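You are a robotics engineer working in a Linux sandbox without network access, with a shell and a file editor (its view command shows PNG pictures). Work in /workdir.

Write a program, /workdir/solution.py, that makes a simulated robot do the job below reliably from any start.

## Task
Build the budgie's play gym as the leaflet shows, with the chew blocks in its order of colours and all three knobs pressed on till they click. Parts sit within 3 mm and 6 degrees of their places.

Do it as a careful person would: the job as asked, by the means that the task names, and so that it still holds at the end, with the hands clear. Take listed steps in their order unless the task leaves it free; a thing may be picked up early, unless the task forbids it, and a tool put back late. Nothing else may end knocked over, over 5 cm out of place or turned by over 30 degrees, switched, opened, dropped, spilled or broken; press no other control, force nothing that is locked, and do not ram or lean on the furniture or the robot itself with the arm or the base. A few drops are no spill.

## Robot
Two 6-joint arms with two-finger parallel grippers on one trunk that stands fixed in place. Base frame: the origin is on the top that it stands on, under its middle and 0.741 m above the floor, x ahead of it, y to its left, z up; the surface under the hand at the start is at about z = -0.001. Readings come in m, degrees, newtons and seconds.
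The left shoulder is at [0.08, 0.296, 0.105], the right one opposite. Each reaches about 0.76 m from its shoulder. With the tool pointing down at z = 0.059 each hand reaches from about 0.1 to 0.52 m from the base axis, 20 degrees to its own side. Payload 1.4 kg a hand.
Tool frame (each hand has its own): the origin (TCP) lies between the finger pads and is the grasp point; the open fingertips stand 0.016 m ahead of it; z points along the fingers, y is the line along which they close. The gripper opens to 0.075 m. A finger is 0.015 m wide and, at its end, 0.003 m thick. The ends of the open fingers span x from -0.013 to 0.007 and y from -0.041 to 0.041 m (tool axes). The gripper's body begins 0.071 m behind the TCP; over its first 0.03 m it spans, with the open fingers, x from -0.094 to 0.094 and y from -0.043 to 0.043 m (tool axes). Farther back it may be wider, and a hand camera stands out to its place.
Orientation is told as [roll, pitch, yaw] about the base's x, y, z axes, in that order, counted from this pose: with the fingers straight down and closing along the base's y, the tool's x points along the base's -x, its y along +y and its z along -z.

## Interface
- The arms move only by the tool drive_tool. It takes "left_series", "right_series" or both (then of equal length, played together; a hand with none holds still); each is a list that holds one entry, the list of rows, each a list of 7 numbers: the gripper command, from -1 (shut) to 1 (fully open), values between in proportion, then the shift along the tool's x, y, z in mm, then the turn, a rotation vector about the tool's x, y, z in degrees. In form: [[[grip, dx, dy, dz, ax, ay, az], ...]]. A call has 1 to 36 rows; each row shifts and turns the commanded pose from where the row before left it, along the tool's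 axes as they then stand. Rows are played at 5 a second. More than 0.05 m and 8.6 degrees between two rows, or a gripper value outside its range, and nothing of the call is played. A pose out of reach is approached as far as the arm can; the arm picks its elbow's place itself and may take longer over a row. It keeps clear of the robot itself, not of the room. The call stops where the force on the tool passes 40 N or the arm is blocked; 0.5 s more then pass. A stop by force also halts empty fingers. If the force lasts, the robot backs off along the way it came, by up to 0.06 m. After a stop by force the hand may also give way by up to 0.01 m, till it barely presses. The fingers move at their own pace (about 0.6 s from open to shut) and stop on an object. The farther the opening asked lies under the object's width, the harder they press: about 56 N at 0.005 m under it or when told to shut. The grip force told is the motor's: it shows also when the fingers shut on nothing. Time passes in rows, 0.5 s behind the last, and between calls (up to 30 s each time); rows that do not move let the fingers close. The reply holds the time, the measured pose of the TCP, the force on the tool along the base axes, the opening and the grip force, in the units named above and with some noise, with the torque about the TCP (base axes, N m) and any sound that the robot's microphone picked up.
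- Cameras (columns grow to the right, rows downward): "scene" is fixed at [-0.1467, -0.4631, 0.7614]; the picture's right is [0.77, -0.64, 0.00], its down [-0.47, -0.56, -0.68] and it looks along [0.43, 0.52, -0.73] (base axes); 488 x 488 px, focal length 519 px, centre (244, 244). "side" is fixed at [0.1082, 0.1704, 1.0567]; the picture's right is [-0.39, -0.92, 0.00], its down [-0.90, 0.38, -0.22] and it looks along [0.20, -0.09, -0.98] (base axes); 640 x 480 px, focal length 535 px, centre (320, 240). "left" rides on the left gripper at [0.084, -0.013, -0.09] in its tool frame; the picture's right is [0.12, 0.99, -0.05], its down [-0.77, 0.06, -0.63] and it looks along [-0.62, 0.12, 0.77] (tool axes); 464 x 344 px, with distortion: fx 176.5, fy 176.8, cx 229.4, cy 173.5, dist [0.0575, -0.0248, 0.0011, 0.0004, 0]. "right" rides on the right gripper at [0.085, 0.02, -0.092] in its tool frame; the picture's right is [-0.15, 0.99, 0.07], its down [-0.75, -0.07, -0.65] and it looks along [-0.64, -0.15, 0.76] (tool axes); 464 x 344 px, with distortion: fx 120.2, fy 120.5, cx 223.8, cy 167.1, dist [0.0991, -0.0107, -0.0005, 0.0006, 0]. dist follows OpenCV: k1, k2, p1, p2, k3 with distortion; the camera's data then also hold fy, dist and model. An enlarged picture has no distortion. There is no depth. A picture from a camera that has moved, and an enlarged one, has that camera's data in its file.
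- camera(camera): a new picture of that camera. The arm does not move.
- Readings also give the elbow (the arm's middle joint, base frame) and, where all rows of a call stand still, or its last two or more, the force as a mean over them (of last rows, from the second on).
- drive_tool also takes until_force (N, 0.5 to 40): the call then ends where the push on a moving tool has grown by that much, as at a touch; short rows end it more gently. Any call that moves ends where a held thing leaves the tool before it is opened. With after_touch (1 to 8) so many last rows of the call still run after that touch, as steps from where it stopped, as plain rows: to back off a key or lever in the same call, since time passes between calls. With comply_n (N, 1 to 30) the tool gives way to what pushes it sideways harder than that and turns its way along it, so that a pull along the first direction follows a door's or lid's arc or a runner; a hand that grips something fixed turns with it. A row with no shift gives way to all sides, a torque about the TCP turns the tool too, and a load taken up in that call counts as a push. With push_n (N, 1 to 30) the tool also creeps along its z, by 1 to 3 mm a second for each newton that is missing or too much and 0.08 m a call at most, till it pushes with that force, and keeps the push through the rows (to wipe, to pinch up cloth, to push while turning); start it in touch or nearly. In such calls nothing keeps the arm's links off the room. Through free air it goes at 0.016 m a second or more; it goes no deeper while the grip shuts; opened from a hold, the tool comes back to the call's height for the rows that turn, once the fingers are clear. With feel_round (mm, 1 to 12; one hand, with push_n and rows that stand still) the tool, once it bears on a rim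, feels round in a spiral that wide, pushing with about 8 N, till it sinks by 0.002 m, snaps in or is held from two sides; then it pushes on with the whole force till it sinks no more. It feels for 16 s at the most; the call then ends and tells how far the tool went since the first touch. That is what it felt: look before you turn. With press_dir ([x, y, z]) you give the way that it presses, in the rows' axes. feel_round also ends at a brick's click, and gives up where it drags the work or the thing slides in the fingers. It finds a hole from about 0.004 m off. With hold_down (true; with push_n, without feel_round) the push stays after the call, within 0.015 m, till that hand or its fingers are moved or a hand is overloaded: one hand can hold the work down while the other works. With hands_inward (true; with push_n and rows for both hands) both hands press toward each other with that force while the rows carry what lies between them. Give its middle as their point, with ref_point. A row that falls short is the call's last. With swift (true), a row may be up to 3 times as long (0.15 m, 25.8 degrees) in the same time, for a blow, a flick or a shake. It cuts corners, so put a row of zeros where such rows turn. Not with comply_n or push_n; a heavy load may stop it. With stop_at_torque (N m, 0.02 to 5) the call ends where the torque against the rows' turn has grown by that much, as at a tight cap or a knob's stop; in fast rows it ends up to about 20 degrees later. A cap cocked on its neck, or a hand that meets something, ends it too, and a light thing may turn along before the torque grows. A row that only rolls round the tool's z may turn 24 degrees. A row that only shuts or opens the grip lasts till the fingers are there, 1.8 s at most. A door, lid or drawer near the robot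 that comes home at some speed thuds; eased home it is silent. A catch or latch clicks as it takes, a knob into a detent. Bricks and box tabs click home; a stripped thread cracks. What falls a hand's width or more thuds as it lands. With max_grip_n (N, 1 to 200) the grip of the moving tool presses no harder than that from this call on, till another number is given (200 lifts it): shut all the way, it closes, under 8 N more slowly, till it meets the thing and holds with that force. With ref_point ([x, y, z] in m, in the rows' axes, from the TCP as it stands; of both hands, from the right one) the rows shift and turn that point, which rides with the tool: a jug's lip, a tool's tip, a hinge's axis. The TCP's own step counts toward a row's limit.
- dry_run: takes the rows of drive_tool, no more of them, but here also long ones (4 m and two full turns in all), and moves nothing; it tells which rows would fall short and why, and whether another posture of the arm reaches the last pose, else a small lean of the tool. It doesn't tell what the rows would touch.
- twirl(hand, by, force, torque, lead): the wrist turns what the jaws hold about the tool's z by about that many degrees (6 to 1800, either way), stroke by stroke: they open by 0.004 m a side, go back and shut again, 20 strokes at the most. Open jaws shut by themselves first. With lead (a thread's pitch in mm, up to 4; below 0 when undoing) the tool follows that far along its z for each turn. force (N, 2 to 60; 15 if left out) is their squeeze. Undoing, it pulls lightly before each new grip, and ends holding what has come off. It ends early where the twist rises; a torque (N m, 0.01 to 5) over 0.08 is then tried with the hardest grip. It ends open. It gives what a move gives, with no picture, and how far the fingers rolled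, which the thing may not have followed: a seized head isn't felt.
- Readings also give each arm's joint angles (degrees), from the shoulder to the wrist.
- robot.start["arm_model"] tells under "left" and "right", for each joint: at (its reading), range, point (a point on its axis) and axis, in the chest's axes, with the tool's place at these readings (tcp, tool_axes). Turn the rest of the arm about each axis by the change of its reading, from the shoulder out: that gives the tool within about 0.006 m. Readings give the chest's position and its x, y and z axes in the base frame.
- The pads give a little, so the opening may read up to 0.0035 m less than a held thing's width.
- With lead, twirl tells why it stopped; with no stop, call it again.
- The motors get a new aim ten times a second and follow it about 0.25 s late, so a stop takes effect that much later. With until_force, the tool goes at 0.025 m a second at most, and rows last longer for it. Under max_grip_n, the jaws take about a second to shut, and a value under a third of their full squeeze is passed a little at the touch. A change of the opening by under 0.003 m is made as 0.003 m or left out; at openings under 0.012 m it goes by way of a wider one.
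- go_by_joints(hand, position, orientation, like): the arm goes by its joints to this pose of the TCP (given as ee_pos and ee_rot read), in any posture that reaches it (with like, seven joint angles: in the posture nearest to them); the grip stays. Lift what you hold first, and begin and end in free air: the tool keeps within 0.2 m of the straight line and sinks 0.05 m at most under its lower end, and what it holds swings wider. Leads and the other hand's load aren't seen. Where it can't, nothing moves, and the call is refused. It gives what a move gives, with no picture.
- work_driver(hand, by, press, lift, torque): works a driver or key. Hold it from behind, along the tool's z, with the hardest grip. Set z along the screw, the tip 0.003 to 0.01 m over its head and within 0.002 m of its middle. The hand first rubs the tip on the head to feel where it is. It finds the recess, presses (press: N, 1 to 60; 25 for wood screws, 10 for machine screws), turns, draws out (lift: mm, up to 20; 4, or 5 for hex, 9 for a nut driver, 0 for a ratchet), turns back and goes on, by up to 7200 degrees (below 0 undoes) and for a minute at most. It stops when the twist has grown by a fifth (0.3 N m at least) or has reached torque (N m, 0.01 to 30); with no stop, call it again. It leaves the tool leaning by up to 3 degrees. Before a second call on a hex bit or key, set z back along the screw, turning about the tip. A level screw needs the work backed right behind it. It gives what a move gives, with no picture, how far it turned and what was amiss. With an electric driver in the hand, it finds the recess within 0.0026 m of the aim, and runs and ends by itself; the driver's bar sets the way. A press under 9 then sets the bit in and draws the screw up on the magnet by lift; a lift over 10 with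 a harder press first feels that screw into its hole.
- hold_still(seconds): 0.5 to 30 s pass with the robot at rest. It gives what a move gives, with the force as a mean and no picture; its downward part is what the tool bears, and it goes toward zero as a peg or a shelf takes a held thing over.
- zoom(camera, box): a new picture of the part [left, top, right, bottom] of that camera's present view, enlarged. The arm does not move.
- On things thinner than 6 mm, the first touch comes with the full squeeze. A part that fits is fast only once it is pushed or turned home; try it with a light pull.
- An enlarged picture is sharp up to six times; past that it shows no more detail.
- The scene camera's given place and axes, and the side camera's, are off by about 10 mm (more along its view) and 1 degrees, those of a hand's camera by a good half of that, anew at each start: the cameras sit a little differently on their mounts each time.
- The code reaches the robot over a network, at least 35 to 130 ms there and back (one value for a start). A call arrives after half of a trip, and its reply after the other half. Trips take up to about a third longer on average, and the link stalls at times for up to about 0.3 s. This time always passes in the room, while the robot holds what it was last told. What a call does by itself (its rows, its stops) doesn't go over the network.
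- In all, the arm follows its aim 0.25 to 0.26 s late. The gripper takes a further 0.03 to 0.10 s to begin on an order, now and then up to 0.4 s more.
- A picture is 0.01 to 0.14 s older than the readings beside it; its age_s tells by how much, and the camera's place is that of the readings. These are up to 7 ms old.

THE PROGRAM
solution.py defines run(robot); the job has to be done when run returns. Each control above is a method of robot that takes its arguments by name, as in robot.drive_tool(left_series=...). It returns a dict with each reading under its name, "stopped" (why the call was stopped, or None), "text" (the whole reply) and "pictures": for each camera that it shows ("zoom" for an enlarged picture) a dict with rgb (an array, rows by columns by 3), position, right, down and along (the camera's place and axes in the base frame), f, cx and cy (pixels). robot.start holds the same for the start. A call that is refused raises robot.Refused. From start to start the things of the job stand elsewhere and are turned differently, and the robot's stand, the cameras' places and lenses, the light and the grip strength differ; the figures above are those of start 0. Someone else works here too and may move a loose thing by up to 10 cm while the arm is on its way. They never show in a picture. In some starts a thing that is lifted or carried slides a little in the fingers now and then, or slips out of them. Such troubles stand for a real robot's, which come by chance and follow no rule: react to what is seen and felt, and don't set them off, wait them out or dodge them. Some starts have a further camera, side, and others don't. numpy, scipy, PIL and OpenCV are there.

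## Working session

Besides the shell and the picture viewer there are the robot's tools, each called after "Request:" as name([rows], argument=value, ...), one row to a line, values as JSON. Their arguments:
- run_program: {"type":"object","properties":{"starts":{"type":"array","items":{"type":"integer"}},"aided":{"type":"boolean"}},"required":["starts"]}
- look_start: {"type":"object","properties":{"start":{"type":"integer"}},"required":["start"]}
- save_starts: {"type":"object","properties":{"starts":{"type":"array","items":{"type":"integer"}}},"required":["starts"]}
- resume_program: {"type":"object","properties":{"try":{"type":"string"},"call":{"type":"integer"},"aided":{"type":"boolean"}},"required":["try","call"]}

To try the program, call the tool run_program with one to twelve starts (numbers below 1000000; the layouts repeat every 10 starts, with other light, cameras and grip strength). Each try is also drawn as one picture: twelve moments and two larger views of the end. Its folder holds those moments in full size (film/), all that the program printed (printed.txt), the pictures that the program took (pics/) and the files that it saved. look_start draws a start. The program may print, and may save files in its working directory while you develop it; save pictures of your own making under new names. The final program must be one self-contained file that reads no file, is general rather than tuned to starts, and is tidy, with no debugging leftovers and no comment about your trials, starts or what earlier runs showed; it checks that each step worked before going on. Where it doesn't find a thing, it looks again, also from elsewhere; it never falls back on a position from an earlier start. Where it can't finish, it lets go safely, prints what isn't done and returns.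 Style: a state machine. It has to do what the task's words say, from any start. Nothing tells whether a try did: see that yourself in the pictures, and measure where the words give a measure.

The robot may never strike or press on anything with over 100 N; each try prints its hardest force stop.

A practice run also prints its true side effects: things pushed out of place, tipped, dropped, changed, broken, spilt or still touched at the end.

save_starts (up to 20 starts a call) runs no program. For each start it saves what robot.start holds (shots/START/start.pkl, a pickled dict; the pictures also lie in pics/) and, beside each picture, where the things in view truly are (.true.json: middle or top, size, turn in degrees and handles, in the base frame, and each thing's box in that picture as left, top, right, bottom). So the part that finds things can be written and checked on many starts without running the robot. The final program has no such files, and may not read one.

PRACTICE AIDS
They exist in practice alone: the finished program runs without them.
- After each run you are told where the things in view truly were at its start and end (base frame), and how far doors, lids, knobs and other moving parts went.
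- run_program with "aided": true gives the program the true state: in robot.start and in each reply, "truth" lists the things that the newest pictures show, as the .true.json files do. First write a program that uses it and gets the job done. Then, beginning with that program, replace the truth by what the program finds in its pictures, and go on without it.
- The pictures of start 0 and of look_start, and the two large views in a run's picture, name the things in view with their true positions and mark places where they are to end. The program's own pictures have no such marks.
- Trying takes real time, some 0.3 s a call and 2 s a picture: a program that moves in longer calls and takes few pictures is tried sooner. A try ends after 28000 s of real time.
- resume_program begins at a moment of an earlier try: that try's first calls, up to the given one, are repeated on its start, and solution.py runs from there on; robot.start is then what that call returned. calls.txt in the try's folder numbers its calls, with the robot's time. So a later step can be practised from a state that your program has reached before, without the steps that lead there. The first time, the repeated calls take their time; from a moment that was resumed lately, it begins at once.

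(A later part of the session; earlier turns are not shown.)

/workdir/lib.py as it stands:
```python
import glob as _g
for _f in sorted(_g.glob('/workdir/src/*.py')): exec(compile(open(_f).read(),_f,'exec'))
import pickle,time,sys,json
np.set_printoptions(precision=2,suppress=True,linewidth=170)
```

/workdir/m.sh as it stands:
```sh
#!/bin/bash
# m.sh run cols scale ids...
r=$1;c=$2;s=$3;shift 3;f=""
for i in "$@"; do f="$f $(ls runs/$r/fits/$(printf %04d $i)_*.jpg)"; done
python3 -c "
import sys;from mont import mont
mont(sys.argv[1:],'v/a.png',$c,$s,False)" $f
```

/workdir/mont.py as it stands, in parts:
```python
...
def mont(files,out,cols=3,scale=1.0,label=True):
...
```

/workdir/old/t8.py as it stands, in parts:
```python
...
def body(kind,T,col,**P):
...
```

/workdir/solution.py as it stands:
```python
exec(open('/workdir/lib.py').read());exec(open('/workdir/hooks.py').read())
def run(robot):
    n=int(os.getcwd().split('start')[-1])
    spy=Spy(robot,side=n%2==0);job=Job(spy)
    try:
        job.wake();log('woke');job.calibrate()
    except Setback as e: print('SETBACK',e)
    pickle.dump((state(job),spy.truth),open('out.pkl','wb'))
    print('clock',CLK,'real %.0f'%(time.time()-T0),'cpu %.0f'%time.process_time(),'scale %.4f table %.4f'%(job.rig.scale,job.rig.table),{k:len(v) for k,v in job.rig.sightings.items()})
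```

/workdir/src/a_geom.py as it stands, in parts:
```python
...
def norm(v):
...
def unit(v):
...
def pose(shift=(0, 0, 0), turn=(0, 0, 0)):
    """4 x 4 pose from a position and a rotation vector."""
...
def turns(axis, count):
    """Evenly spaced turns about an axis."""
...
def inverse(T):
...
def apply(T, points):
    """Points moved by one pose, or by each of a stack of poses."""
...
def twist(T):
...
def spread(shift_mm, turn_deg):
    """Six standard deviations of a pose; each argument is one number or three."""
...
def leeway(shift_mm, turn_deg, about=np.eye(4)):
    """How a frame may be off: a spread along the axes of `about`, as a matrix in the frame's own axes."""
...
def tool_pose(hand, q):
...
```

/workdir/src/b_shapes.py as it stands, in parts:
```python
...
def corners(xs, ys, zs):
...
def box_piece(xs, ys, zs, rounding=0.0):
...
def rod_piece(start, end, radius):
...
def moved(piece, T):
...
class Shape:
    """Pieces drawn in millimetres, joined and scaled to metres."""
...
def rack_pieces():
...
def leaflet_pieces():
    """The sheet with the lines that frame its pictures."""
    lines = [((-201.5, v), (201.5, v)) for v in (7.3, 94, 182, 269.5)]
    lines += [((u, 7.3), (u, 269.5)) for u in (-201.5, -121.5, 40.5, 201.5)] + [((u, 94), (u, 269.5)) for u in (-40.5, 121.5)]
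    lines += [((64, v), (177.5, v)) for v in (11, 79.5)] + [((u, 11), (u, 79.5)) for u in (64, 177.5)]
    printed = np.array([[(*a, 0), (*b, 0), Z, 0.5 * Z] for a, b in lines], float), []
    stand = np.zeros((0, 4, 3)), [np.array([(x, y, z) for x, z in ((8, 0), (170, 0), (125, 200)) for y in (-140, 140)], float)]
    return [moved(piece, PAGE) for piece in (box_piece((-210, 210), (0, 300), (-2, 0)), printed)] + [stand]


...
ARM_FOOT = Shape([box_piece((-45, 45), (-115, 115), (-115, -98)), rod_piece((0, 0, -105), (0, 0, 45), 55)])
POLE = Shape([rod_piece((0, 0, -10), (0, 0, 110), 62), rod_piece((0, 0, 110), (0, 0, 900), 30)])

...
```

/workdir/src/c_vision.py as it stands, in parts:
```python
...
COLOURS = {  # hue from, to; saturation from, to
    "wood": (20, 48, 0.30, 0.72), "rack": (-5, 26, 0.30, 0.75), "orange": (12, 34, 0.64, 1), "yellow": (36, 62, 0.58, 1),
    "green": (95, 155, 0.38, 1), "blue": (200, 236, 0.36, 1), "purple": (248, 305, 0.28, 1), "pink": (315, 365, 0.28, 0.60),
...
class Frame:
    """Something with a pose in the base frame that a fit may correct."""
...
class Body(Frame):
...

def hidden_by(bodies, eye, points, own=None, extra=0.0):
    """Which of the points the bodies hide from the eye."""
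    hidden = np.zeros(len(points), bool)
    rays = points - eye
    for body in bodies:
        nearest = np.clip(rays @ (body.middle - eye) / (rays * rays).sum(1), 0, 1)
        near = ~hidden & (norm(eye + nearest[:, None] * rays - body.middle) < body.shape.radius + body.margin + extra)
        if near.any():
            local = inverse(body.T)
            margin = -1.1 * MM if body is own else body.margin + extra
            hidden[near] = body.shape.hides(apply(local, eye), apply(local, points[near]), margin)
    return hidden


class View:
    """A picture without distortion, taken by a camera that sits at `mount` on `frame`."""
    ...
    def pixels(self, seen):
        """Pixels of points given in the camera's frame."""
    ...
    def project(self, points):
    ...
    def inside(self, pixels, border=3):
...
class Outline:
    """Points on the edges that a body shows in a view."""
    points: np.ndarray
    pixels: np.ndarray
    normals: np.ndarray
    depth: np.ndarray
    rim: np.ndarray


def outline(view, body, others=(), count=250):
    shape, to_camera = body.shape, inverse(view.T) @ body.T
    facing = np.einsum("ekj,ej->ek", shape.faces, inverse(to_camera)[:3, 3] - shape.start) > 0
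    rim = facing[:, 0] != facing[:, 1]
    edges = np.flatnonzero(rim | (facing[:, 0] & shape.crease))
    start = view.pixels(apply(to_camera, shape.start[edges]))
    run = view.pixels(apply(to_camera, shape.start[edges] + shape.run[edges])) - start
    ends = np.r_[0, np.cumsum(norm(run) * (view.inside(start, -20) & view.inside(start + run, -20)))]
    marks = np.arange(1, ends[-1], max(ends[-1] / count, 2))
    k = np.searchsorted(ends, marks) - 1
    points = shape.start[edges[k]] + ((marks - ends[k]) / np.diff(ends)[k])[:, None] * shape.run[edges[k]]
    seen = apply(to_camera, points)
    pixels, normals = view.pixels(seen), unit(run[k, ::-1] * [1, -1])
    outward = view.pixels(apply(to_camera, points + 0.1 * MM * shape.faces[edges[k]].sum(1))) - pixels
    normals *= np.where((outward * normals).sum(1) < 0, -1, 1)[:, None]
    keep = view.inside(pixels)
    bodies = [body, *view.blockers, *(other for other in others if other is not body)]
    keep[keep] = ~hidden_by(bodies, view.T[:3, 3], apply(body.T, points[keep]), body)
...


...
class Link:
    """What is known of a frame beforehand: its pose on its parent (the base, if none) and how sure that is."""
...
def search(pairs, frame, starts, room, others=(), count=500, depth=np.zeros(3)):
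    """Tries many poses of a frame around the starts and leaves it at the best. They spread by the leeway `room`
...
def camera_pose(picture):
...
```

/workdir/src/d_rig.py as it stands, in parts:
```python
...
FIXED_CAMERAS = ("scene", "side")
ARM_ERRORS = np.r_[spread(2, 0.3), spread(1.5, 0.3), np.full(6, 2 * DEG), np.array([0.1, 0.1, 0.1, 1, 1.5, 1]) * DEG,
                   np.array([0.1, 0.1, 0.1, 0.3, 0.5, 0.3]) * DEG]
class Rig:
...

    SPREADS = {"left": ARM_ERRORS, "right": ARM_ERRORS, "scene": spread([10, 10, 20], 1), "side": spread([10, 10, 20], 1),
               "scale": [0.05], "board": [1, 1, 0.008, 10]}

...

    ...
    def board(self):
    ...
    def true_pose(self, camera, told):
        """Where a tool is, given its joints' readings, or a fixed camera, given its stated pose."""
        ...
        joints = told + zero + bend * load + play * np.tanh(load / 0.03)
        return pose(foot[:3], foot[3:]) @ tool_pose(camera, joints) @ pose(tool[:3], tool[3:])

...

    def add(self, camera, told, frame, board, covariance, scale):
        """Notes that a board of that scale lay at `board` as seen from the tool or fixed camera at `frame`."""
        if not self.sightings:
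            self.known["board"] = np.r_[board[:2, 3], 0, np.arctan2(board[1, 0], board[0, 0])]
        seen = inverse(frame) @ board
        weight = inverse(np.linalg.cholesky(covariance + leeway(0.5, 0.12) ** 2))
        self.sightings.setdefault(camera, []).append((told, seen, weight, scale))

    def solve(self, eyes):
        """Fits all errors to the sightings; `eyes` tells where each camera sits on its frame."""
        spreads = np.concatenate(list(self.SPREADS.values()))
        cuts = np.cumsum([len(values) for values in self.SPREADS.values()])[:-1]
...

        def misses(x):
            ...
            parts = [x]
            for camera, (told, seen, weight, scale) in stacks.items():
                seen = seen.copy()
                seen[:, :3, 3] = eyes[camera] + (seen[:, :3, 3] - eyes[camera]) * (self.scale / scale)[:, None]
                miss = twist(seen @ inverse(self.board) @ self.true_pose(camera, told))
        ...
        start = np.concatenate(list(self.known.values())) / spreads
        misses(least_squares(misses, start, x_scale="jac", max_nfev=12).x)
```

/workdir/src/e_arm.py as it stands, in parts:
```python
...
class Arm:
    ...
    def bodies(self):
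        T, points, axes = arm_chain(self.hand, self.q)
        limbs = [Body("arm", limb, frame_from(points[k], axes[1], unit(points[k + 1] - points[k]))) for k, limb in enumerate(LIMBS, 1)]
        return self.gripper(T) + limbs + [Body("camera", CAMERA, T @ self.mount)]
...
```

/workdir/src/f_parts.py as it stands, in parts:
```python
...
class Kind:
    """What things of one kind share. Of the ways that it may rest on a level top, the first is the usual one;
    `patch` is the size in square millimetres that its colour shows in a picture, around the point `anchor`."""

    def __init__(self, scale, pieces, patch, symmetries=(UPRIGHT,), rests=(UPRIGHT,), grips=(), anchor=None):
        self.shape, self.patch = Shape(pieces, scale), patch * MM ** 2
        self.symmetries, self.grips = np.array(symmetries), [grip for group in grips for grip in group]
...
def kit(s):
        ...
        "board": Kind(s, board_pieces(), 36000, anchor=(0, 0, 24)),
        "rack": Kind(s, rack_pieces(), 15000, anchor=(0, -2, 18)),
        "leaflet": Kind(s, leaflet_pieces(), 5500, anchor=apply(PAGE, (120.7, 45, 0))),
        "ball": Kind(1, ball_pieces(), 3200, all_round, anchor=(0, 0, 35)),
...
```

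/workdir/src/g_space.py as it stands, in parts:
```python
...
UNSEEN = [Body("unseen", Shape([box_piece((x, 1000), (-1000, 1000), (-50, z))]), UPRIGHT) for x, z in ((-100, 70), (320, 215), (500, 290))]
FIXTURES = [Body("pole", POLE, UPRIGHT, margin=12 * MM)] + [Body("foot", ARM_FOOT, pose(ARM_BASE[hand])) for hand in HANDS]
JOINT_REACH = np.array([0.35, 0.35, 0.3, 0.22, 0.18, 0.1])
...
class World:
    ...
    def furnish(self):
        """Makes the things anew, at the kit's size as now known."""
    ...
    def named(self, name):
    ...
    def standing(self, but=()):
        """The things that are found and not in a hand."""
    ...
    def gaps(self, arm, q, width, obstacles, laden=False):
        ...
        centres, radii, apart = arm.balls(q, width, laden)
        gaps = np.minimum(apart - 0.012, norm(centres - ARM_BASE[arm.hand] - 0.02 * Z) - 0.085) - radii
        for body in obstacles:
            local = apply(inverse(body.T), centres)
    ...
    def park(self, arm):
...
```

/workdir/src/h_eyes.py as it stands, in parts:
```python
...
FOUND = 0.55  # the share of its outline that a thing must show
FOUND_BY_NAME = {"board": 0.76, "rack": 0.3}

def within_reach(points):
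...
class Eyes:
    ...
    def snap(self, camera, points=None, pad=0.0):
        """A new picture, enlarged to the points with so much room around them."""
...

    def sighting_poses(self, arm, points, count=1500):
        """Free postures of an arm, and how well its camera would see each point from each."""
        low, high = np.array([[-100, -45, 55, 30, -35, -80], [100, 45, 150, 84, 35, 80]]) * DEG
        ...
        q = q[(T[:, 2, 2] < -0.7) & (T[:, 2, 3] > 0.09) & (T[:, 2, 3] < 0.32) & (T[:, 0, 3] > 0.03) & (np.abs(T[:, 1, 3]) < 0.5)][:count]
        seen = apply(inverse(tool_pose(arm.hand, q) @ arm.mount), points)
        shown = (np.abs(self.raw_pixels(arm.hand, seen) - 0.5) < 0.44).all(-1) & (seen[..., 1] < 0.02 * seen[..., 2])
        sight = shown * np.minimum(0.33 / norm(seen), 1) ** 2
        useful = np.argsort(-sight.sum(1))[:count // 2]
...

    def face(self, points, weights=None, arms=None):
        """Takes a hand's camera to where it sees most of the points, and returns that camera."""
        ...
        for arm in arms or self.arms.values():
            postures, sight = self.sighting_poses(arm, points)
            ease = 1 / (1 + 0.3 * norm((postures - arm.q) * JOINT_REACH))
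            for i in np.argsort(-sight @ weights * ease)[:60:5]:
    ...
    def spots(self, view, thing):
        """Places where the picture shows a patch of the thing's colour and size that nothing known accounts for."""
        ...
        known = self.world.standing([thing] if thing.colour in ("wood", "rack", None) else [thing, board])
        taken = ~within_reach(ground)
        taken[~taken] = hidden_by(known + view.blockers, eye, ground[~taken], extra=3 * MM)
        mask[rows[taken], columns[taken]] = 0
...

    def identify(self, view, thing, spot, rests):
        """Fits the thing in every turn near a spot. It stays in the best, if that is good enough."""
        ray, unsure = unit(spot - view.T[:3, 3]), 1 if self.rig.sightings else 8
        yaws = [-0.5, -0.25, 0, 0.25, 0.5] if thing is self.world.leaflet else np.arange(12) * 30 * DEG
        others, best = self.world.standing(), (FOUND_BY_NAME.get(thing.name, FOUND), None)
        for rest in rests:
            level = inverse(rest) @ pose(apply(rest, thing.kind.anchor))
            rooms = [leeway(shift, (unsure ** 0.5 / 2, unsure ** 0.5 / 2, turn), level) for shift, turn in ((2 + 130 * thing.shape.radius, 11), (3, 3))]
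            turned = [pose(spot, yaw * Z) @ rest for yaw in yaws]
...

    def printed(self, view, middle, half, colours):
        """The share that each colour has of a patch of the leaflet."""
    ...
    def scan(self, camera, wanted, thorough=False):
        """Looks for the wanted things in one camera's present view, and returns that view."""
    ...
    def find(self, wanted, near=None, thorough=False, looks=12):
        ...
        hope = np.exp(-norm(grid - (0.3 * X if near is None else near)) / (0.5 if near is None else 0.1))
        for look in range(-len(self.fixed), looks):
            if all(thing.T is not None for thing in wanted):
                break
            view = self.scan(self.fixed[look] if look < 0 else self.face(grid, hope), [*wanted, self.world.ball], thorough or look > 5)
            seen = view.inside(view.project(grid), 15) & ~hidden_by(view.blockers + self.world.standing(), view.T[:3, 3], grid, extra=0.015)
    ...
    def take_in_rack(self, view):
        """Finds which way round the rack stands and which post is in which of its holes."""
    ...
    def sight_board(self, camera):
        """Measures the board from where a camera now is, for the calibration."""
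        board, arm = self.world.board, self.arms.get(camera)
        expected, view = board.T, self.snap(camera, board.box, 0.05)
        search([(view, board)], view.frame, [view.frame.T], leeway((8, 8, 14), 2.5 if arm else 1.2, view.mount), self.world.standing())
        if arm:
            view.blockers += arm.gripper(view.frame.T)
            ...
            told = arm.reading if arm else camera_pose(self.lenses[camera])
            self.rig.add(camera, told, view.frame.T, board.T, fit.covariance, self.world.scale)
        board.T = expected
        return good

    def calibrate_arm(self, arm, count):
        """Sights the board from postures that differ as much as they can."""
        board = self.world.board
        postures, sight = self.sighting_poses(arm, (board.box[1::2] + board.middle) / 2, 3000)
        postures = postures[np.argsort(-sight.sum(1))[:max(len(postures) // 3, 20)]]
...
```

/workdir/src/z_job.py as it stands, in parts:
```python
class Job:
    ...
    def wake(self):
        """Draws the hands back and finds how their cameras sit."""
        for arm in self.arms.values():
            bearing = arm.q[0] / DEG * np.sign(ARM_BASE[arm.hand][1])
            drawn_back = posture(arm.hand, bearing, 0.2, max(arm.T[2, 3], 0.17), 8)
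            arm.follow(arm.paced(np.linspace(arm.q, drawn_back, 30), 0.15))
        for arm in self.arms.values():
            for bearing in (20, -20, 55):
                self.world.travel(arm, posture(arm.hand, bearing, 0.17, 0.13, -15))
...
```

```bash
cd /workdir && ls runs/012_start124/pics | tail -22 | tr '\n' ' '; python3 - <<'E'
from mont import mont
import glob
f=[f'runs/012_start122/fits/{i:04d}_0.jpg' for i in (19,40,41,66)]+[f'runs/012_start125/fits/{i:04d}_0.jpg' for i in (21,24,47)]+[f'runs/012_start123/fits/{i:04d}_0.jpg' for i in (4,12,25)]
f+=sorted(glob.glob('runs/012_start124/pics/*zoom*.png'))[-9:-3:2]+sorted(glob.glob('runs/012_start123/pics/*zoom*.png'))[-9:-5:2]
mont(f,'v/a.png',5,.8,False)
E
grep -E "leaflet|rung" runs/012_start121/log.txt | awk '{printf "%s:%s%s ", $4,substr($6,1,1),$7}'
```

```text
081_zoom.json 081_zoom.png 082_zoom.json 082_zoom.png 084_zoom.json 084_zoom.png 087_zoom.json 087_zoom.png 091_zoom.json 091_zoom.png 094_zoom.json 094_zoom.png 096_zoom.json 096_zoom.png 098_zoom.json 098_zoom.png 101_zoom.json 101_zoom.png 103_zoom.json 103_zoom.png 105_zoom.json 105_zoom.png 20:l0.59 46:l0.61 49:r0.74 50:r0.30 51:r0.60 52:r0.31 53:r0.38 54:r0.28 55:r0.81 
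```

View /workdir/v/a.png

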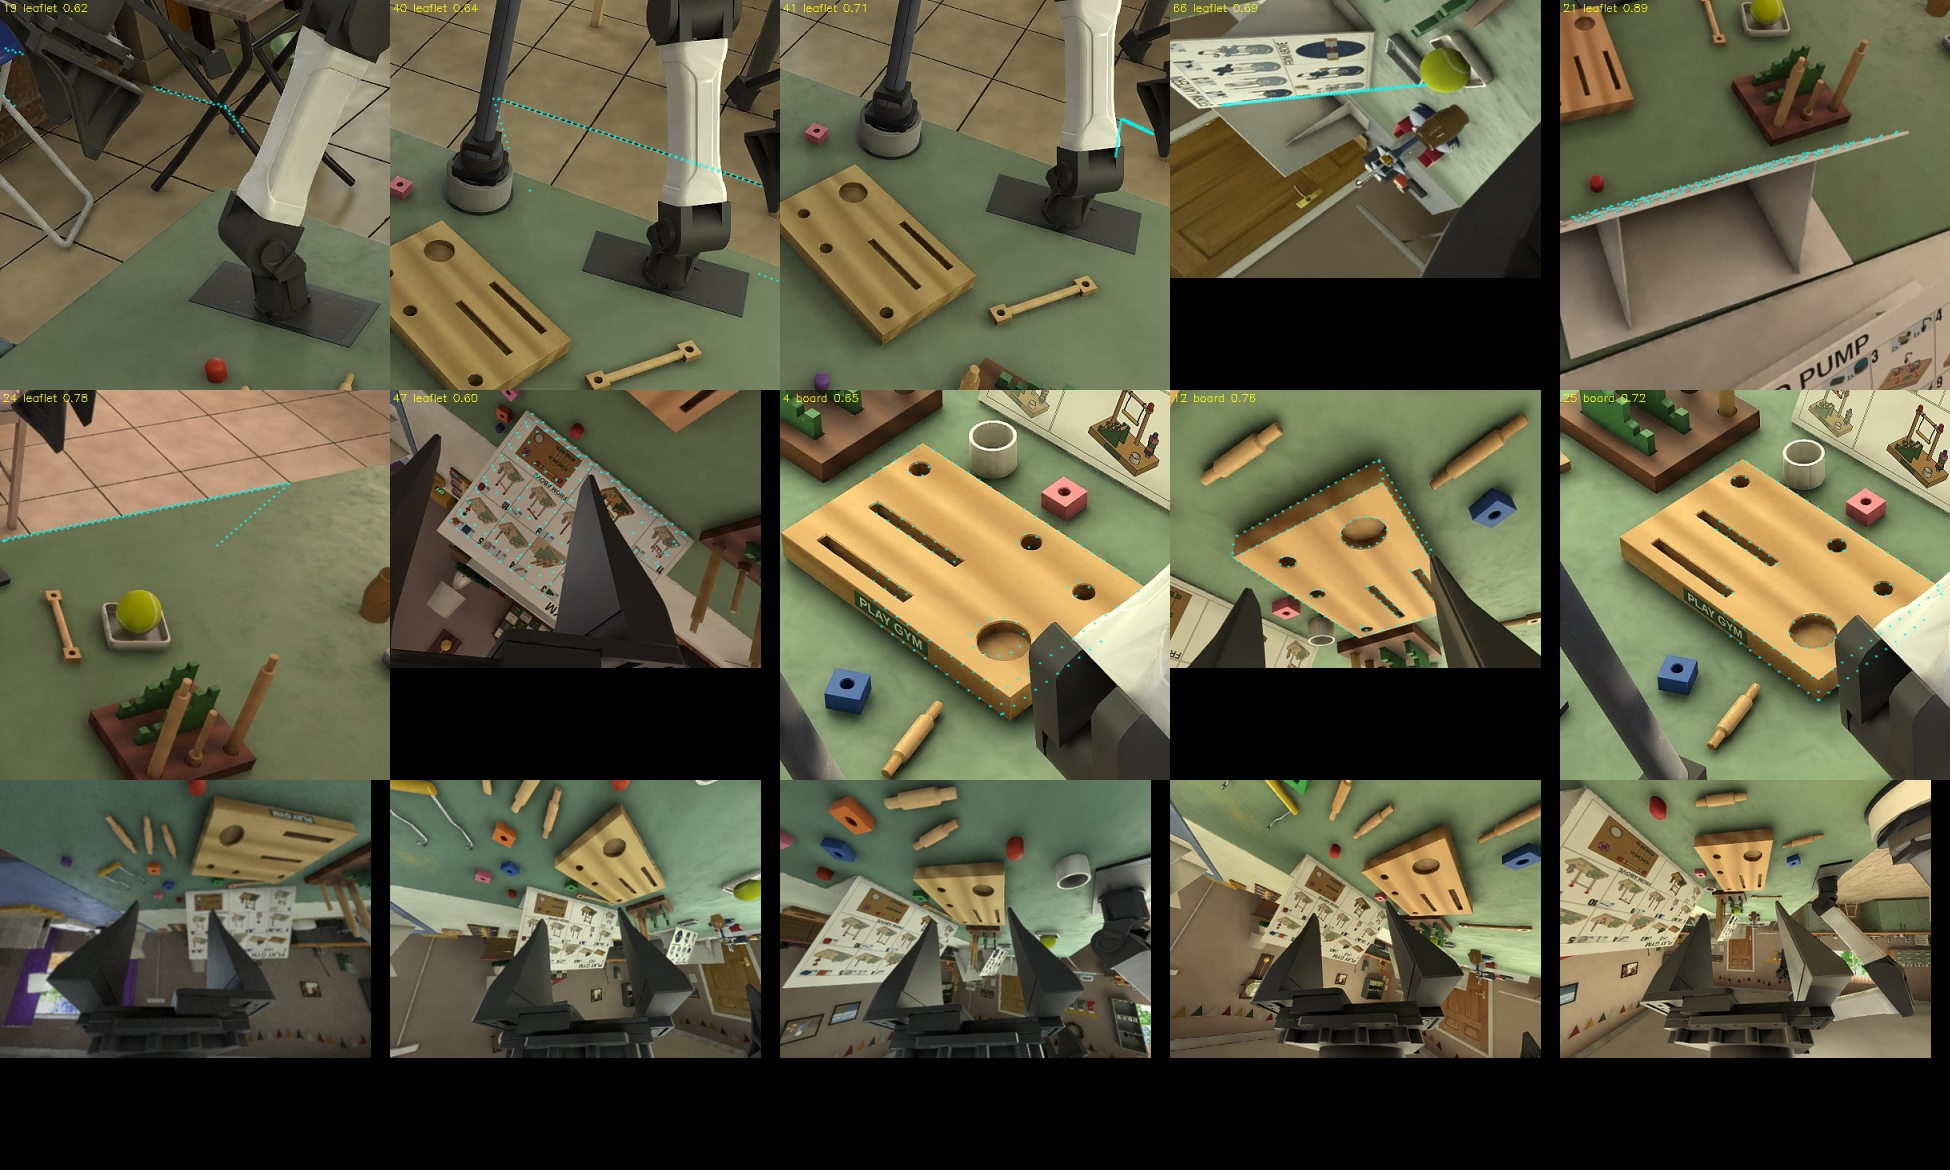

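```bash
cd /workdir && cat > /tmp/an.py <<'E'
exec(open('/workdir/lib.py').read())
for n in list(range(120,140)):
    st=pickle.load(open(f'shots/{n}/start.pkl','rb'));tr=json.load(open(f'shots/{n}/pics/000_scene.true.json'));tr=tr if isinstance(tr,list) else tr['things']
    sd=max((t for t in tr if t['name']=='ladder side'),key=lambda t:t['centre'][0])
    o=[]
    for c in('scene','side','right'):
        p=st['pictures'][c];v=View(p,Frame(camera_pose(p)))
        P=apply(pose(sd['centre']-.03*Z,sd['yaw']*DEG*Z),corners(np.linspace(-.08,.08,25),np.linspace(-.07,.07,25),[0]))
        px=v.project(P);px=px[v.inside(px)]
        if not len(px):continue
        h=v.hsv[px[:,1].astype(int),px[:,0].astype(int)];h[:,0]=(h[:,0]+60)%360-60
        h=h[(h[:,0]<45)&(h[:,1]>.25)&(h[:,2]<.55)]
        if len(h)>50:o.append('%s h%s s%s'%(c,np.percentile(h[:,0],[10,50,75]).round(),np.percentile(h[:,1],[10,90])))
    print(n,*o)
st,_=pickle.load(open('runs/012_start121/out.pkl','rb'))
rig=Rig();rig.sightings=st['sightings'];rig.known['board']=st['known']['board'].copy()
t=time.time();rig.solve({c:st['arms'][c]['mount'][:3,3] if c in HANDS else np.zeros(3) for c in rig.sightings});print(time.time()-t)
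for h in HANDS: print((rig.known[h]/ARM_ERRORS).reshape(-1,6)[[0,2]].ravel())
for c,rows in rig.sightings.items():
    print(c,np.std([twist(r[1]@inverse(rig.board)@rig.true_pose(c,r[0]))/spread(1,1) for r in rows if abs(r[3]-1)>.001],0),np.std([twist(inverse(rig.board)@rig.true_pose(c,r[0])@r[1])/spread(1,1) for r in rows if abs(r[3]-1)>.001],0))
E
python3 /tmp/an.py; ./m.sh 012_start121 5 0.7 46 49 51 53 55
```

```text
120 scene h[21. 24. 32.] s[0.4 0.6] side h[17. 20. 30.] s[0.4  0.52]
121 scene h[14. 16. 19.] s[0.42 0.58] side h[22. 23. 28.] s[0.45 0.59]
122 scene h[26. 29. 35.] s[0.47 0.63] side h[24. 27. 31.] s[0.34 0.5 ]
123 scene h[25. 28. 30.] s[0.41 0.68] side h[19. 22. 29.] s[0.32 0.57]
124 scene h[27. 30. 35.] s[0.41 0.58] side h[30. 32. 35.] s[0.39 0.54]
125 scene h[15. 19. 28.] s[0.53 0.66] side h[12. 15. 19.] s[0.43 0.61]
126 scene h[21. 23. 26.] s[0.44 0.62] side h[21. 22. 24.] s[0.41 0.52]
127 scene h[20. 23. 29.] s[0.38 0.56] side h[13. 16. 20.] s[0.38 0.54]
128 scene h[20. 22. 25.] s[0.3  0.68] side h[24. 27. 30.] s[0.3  0.45]
129 scene h[20. 22. 24.] s[0.37 0.49] side h[25. 27. 30.] s[0.48 0.65]
130 scene h[21. 23. 27.] s[0.41 0.62] side h[19. 21. 23.] s[0.42 0.53]
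131 scene h[24. 26. 29.] s[0.52 0.65] side h[27. 29. 33.] s[0.4  0.57]
132 scene h[16. 18. 23.] s[0.38 0.52] side h[16. 18. 20.] s[0.3 0.5]
133 scene h[16. 18. 21.] s[0.41 0.56] side h[18. 20. 23.] s[0.37 0.52]
134 scene h[16. 18. 21.] s[0.28 0.5 ] side h[ 9. 12. 15.] s[0.36 0.51]
135 scene h[23. 24. 27.] s[0.45 0.67] side h[25. 27. 29.] s[0.39 0.52]
136 scene h[16. 18. 19.] s[0.46 0.61] side h[17. 19. 22.] s[0.42 0.53]
137 scene h[16. 19. 28.] s[0.46 0.62] side h[13. 14. 18.] s[0.52 0.65]
138 scene h[12. 14. 19.] s[0.4 0.6] side h[16. 18. 23.] s[0.49 0.6 ]
139 scene h[ 9. 13. 15.] s[0.47 0.6 ] side h[19. 21. 26.] s[0.39 0.56]
0.8000321388244629
[-0.63  1.66  0.02  0.41 -2.63  0.69 -0.4   0.06 -0.15 -0.55  1.68 -1.85]
[ 0.46 -1.58 -0.29  0.15 -2.54 -0.01 -0.8   0.04  0.11  1.4   0.   -0.41]
left [0.52 0.53 0.57 0.07 0.04 0.14] [0.86 1.18 0.4  0.06 0.05 0.15]
right [0.55 0.76 0.61 0.12 0.11 0.14] [0.97 0.4  0.23 0.06 0.12 0.16]
scene [0. 0. 0. 0. 0. 0.] [0. 0. 0. 0. 0. 0.]
```

View /workdir/v/a.png

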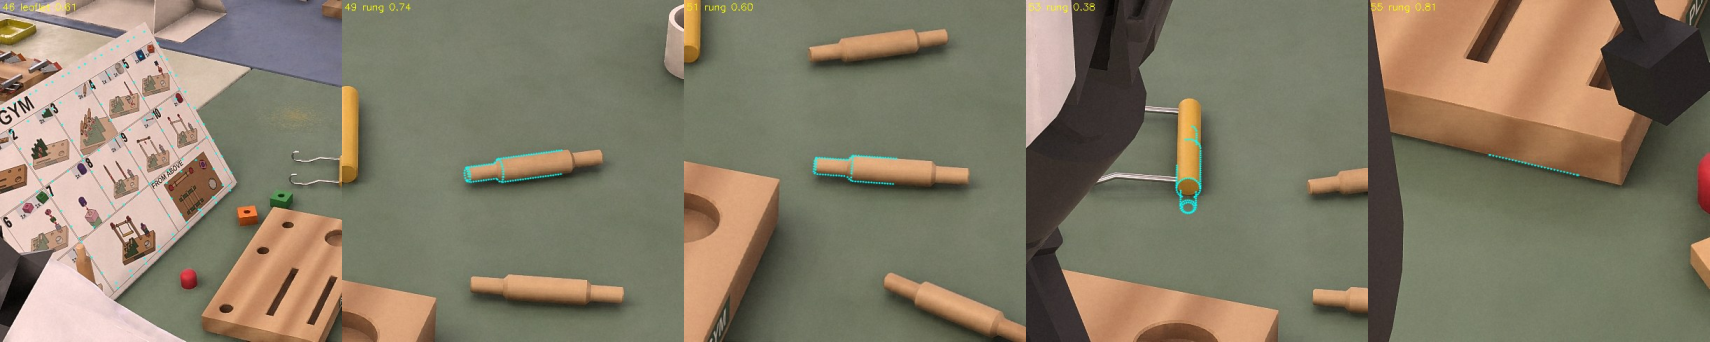

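```bash
cd /workdir && cat > off.py <<'E'
exec(open('/workdir/lib.py').read())
from mont import mont
import glob,os
class Fake:
    def __init__(s,st):
        s.start=dict(pickle.load(open('/workdir/shots/0/start.pkl','rb')));s.start['pictures']=st['lenses']
def restore(job,st):
    job.rig.known=st['known'];job.rig.sightings=st['sightings'];job.world.furnish();w=job.world
    for t,(n,c,T,b,*more) in zip(w.things,st['things']):
        t.T=T;t.base=None if b is None else w.things[b]
        if more: t.__dict__.update(more[0])
    for h,a in job.arms.items(): a.__dict__.update(st['arms'][h])
    job.eyes.lenses=st['lenses'];job.__dict__.update(st['job'])
    return job
def load(d):
    st=pickle.load(open(f'/workdir/runs/{d}/out.pkl','rb'))[0]
    return restore(Job(Fake(st)),st)
def pic(f):
    p=json.load(open(f.replace('.png','.json')));p['rgb']=cv2.imread(f)[:,:,::-1].copy();return p
def overlay(view,bodies,others=()):
    im=view.rgb[:,:,::-1].copy()
    for b in bodies:
        if b.T is None: continue
        for p in outline(view,b,others,count=160).pixels: cv2.circle(im,tuple(np.rint(p*8).astype(int)),6,(255,255,0),-1,cv2.LINE_AA,3)
    return im
E
cat > /tmp/an.py <<'E'
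exec(open('/workdir/off.py').read())
j=load('012_start121');w=j.world
eye=j.rig.true_pose('scene',camera_pose(j.eyes.lenses['scene']))[:3,3];print(eye)
for r in w.named('rung')[:2]:
    P=apply(r.T,np.c_[np.zeros((9,2)),np.linspace(-.04,.04,9)])+.008*Z
    for b in FIXTURES+w.standing():
        h=hidden_by([b],eye,P,r)
        if h.any():print(b.name,h)
    print(r.shape.start.min(0),r.shape.start.max(0),len(r.shape.start))
print(json.load(open('runs/012_start121/pics/'+sorted(os.listdir('runs/012_start121/pics'))[20])))
E
python3 /tmp/an.py
```

```text
[-0.21  0.44  0.75]
pole [ True  True  True False False False False False False]
[-0.01 -0.01 -0.04] [0.01 0.01 0.04] 1056
pole [ True  True  True  True False False False False False]
[-0.01 -0.01 -0.04] [0.01 0.01 0.04] 1056
{'position': [-0.2207, 0.4469, 0.7498], 'right': [-0.779, -0.627, 0.0], 'down': [-0.3687, 0.4581, -0.8088], 'along': [0.5071, -0.6301, -0.588], 'f': 591.6, 'cx': 244.0, 'cy': 244.0, 'age_s': 0.117}
```

```bash
cd /workdir && python3 - <<'E'
def sub(p,*pairs):
    p='/workdir/src/'+p;s=open(p).read()
    for a,b in zip(pairs[::2],pairs[1::2]):
        assert a in s,(p,a)
        s=s.replace(a,b)
    open(p,'w').write(s)
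open('/workdir/ed.py','w').write('''def sub(p,*pairs):
    import glob
    p=glob.glob('/workdir/src/'+p+'*')[0];s=open(p).read()
    for a,b in zip(pairs[::2],pairs[1::2]):
        if '…' in a:
            x,y=a.split('…');i=s.index(x);j=s.index(y,i+len(x))+len(y);s=s[:i]+b+s[j:]
        else:
            assert a in s,(p,a)
            s=s.replace(a,b)
    open(p,'w').write(s)
''')
from ed import sub
sub('b','''def leaflet_pieces():…    printed = np.array([[(*a, 0), (*b, 0), Z, 0.5 * Z] for a, b in lines], float), []
''','''def plan_pieces():
    """The leaflet's picture of the board from above."""
    return [moved(box_piece((64, 177.5), (11, 79.5), (-0.1, 0)), PAGE)]


def leaflet_pieces():
    """The sheet with the lines that frame its pictures, and its stand."""
    lines = [((-201.5, v), (201.5, v)) for v in (7.3, 94, 182, 269.5)]
    lines += [((u, 7.3), (u, 269.5)) for u in (-201.5, -121.5, 40.5, 201.5)] + [((u, 94), (u, 269.5)) for u in (-40.5, 121.5)]
    printed = np.array([[(*a, 0), (*b, 0), Z, 0.5 * Z] for a, b in lines], float), []
''',"printed)] + [stand]","printed)] + plan_pieces() + [stand]",
"rod_piece((0, 0, 110), (0, 0, 900), 30)","rod_piece((0, 0, 110), (0, 0, 900), 22)")
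sub('c','"rack": (-5, 26, 0.30, 0.75)','"rack": (5, 38, 0.28, 0.75)',
'''    rim: np.ndarray
''','''    rim: np.ndarray
    shown: float  # the share of the whole outline that nothing else hides
''',
'''    keep = view.inside(pixels)
    bodies =…rim[edges[k]][keep])''','''    eye, others = view.T[:3, 3], view.blockers + [other for other in others if other is not body]
    whole = ~hidden_by([body], eye, apply(body.T, points), -1.1 * MM - body.margin)
    keep = whole & view.inside(pixels)
    keep[keep] = ~hidden_by(others, eye, apply(body.T, points[keep]))
    shown = keep.sum() / max(whole.sum(), 1) * view.inside(start, -20).mean()
    return Outline(points[keep], pixels[keep], normals[keep], seen[keep, 2], rim[edges[k]][keep], shown)''',
"def hidden_by(bodies, eye, points, own=None, extra=0.0):","def hidden_by(bodies, eye, points, extra=0.0):",
'"""Which of the points the bodies hide from the eye."""','"""Which of the points the bodies, grown by so much extra, hide from the eye."""',
'''            margin = -1.1 * MM if body is own else body.margin + extra
''','',"apply(local, points[near]), margin)","apply(local, points[near]), body.margin + extra)")
sub('d','spread(2, 0.3), spread(1.5','spread(3, 0.4), spread(1.5','"scale": [0.05],','"stand": [DEG, DEG], "scale": [0.05],',
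"return pose(foot[:3], foot[3:]) @ tool_pose","stand = pose(foot[:3], foot[3:] + np.r_[self.known[\"stand\"], 0])\n        return stand @ tool_pose")
sub('e','unit(points[k + 1] - points[k]))) for k, limb in enumerate(LIMBS, 1)]','unit(points[k + 1] - points[k])), margin=8 * MM)\n                 for k, limb in enumerate(LIMBS, 1)]')
sub('f','''around the point `anchor`."""''','''around the point `anchor`,
    and `mark` is the piece of it that is looked for first."""''',"grips=(), anchor=None):","grips=(), anchor=None, mark=None):",
"self.shape, self.patch = Shape(pieces, scale), patch","self.shape, self.mark, self.patch = Shape(pieces, scale), Shape(mark or pieces, scale), patch",
"anchor=(0, -2, 18))","anchor=(0, -2, 18), mark=rack_pieces()[:1])","(120.7, 45, 0)))","(120.7, 45, 0)), mark=plan_pieces())")
sub('g','UPRIGHT, margin=12 * MM)]','UPRIGHT)]',
'''        gaps = np.minimum(apart - 0.012, norm(centres - ARM_BASE[arm.hand] - 0.02 * Z) - 0.085) - radii
''','''        from_pole = norm(centres[..., :2]) - np.interp(centres[..., 2], (0.12, 0.15), (0.072, 0.042))
        gaps = np.min([apart - 0.012, norm(centres - ARM_BASE[arm.hand] - 0.02 * Z) - 0.085, from_pole], 0) - radii
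''')
sub('h','"rack": 0.3}','"rack": 0.4, "leaflet": 0.7}',
'''        seen = apply(inverse(tool_pose(arm.hand, q) @ arm.mount), points)
''','''        cameras = tool_pose(arm.hand, q) @ arm.mount
        seen = apply(inverse(cameras), points)
''',"np.minimum(0.33 / norm(seen), 1) ** 2","np.minimum(0.36 / norm(seen), 1) ** 2 * np.clip(unit(cameras[:, None, :3, 3] - points) @ normal / 0.65, 0, 1) ** 2",
"def sighting_poses(self, arm, points, count=1500):","def sighting_poses(self, arm, points, normal=Z, count=1500):",
"would see each point from each","would see each point of a surface from each",
"def face(self, points, weights=None, arms=None):","def face(self, points, weights=None, arms=None, normal=Z):","self.sighting_poses(arm, points)\n","self.sighting_poses(arm, points, normal)\n",
"board.middle) / 2, 3000)","board.middle) / 2, count=3000)",
'''        for rest in rests:
            level…            thing.T = None
''','''        mark = Body("mark", thing.kind.mark, colour=thing.colour or "wood")
        for rest in rests:
            level = inverse(rest) @ pose(apply(rest, thing.kind.anchor))
            sway = (unsure ** 0.5 / 2,) * 2
            wide, close = leeway(np.r_[1, 1, 0] * (2 + 130 * mark.shape.radius), (*sway, 11), level), leeway(3, (*sway, 3), level)
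            turned = [pose(spot, yaw * Z) @ rest for yaw in yaws]
            for starts in (turned[:6], turned[6:]) if thing.name in ("board", "ladder side", "swing") or rest is not rests[0] else (turned[:6],):
                search([(view, mark)], mark, starts, wide, others, depth=3 * unsure * MM * ray)
                close[:3, 2] = 4 * unsure * MM * ray @ mark.T[:3, :3]
                share = Fit([(view, mark)], [Link(mark, close)], others).share(mark) * min(outline(view, mark, others).shown / 0.55, 1)
                best = max(best, (share, mark.T), key=lambda entry: entry[0])
        thing.T = best[1]
        if thing.T is not None and thing is self.world.rack:
            self.take_in_rack(self.snap(camera, [thing.middle, thing.middle + 0.1 * Z], 0.14))
        elif thing.T is not None and thing is self.world.leaflet and not self.fit_leaflet(self.snap(camera, thing.box), 2):
            thing.T = None
''',
'''    def identify(self, view, thing, spot, rests):
        """Fits the thing in every turn near a spot. It stays in the best, if that is good enough."""
''','''    def identify(self, camera, thing, spot, rests):
        """Fits the thing in every turn near a spot. It stays in the best, if that is good enough."""
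        view = self.snap(camera, spot, norm(thing.kind.mark.points - thing.kind.anchor).max() + 0.03)
''',
'''    def printed(self''','''    def fit_leaflet(self, view, unsure):
        """Corrects the leaflet's pose, known to so many millimetres and degrees; tells whether the sheet is there."""
        leaflet, others = self.world.leaflet, self.world.standing()
        room = leeway(unsure, (0.3, 0.3, unsure), pose(leaflet.kind.anchor))
        search([(view, leaflet)], leaflet, [leaflet.T], room, others)
        return Fit([(view, leaflet)], [Link(leaflet, 2 * room)], others, (0.2, 0.1, 0)).share(leaflet) > 0.45

    def printed(self''',
'''                for spot in self.spots(view, thing):…                else:
''','''                if not any(self.identify(camera, thing, spot, thing.kind.rests[:None if thorough else 1]) for spot in self.spots(view, thing)):
''',
"        taken = ~within_reach(ground)\n","        taken = ~within_reach(ground) | (ground[:, 0] < (0.3 if thing is self.world.leaflet else -1))\n",
'''        for look in range(-len(self.fixed), looks):''','''        fixed = [camera for camera in self.fixed if camera in self.rig.sightings or not self.rig.sightings]
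        for look in range(-len(fixed), looks):''',"self.scan(self.fixed[look]","self.scan(fixed[look]",
'''        search([(view, board)], view.frame, [view.frame.T], leeway((8, 8, 14), 2.5 if arm else 1.2, view.mount), self.world.standing())
''','''        swings = [UPRIGHT, *(pose(turn=T[:3, 0] * 5 * DEG) for T in turns(Z, 6) if arm and camera not in self.rig.sightings)]
        starts = view.T @ np.array(swings) @ inverse(view.mount)
        search([(view, board)], view.frame, starts, leeway((8, 8, 14), (1.7, 1.7, 3) if arm else 1.2, view.mount), self.world.standing(), 1000)
''',
'''            self.rig.add(camera, told, view.frame.T, board.T, fit.covariance, self.world.scale)
        board.T = expected
        return good''','''            self.rig.add(camera, told, view.frame.T, board.T, fit.covariance, self.world.scale, view.mount[:3, 3])
        board.T = self.rig.board if good else expected''',"self.snap(camera, board.box, 0.05)","self.snap(camera, board.box, 0.02 if camera in self.rig.sightings else 0.06)")
sub('d','covariance, scale):','covariance, scale, eye):','camera at `frame`."""','camera at `frame`,\n        whose lens sits at `eye`, and fits all errors anew."""',"(told, seen, weight, scale))","(told, seen, weight, scale, eye))\n        self.solve()",
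'''    def solve(self, eyes):
        """Fits all errors to the sightings; `eyes` tells where each camera sits on its frame."""
''','''    def solve(self):
''',"(told, seen, weight, scale) in","(told, seen, weight, scale, eye) in","eyes[camera]","eye","max_nfev=12","max_nfev=4",
"np.r_[board[:2, 3], 0,","np.r_[board[:2, 3], 0,")
sub('z','''            for arm in self.arms.values():
                eyes.calibrate_arm…eyes.lenses})
''','''            for arm in self.arms.values():
                for camera in eyes.fixed:
                    eyes.sight_board(camera)
                eyes.calibrate_arm(arm, count)
                world.park(arm)
''')
E
sed -i 's/side=n%2==0/side=n%3==0/' solution.py
```

```text
(no output)
```

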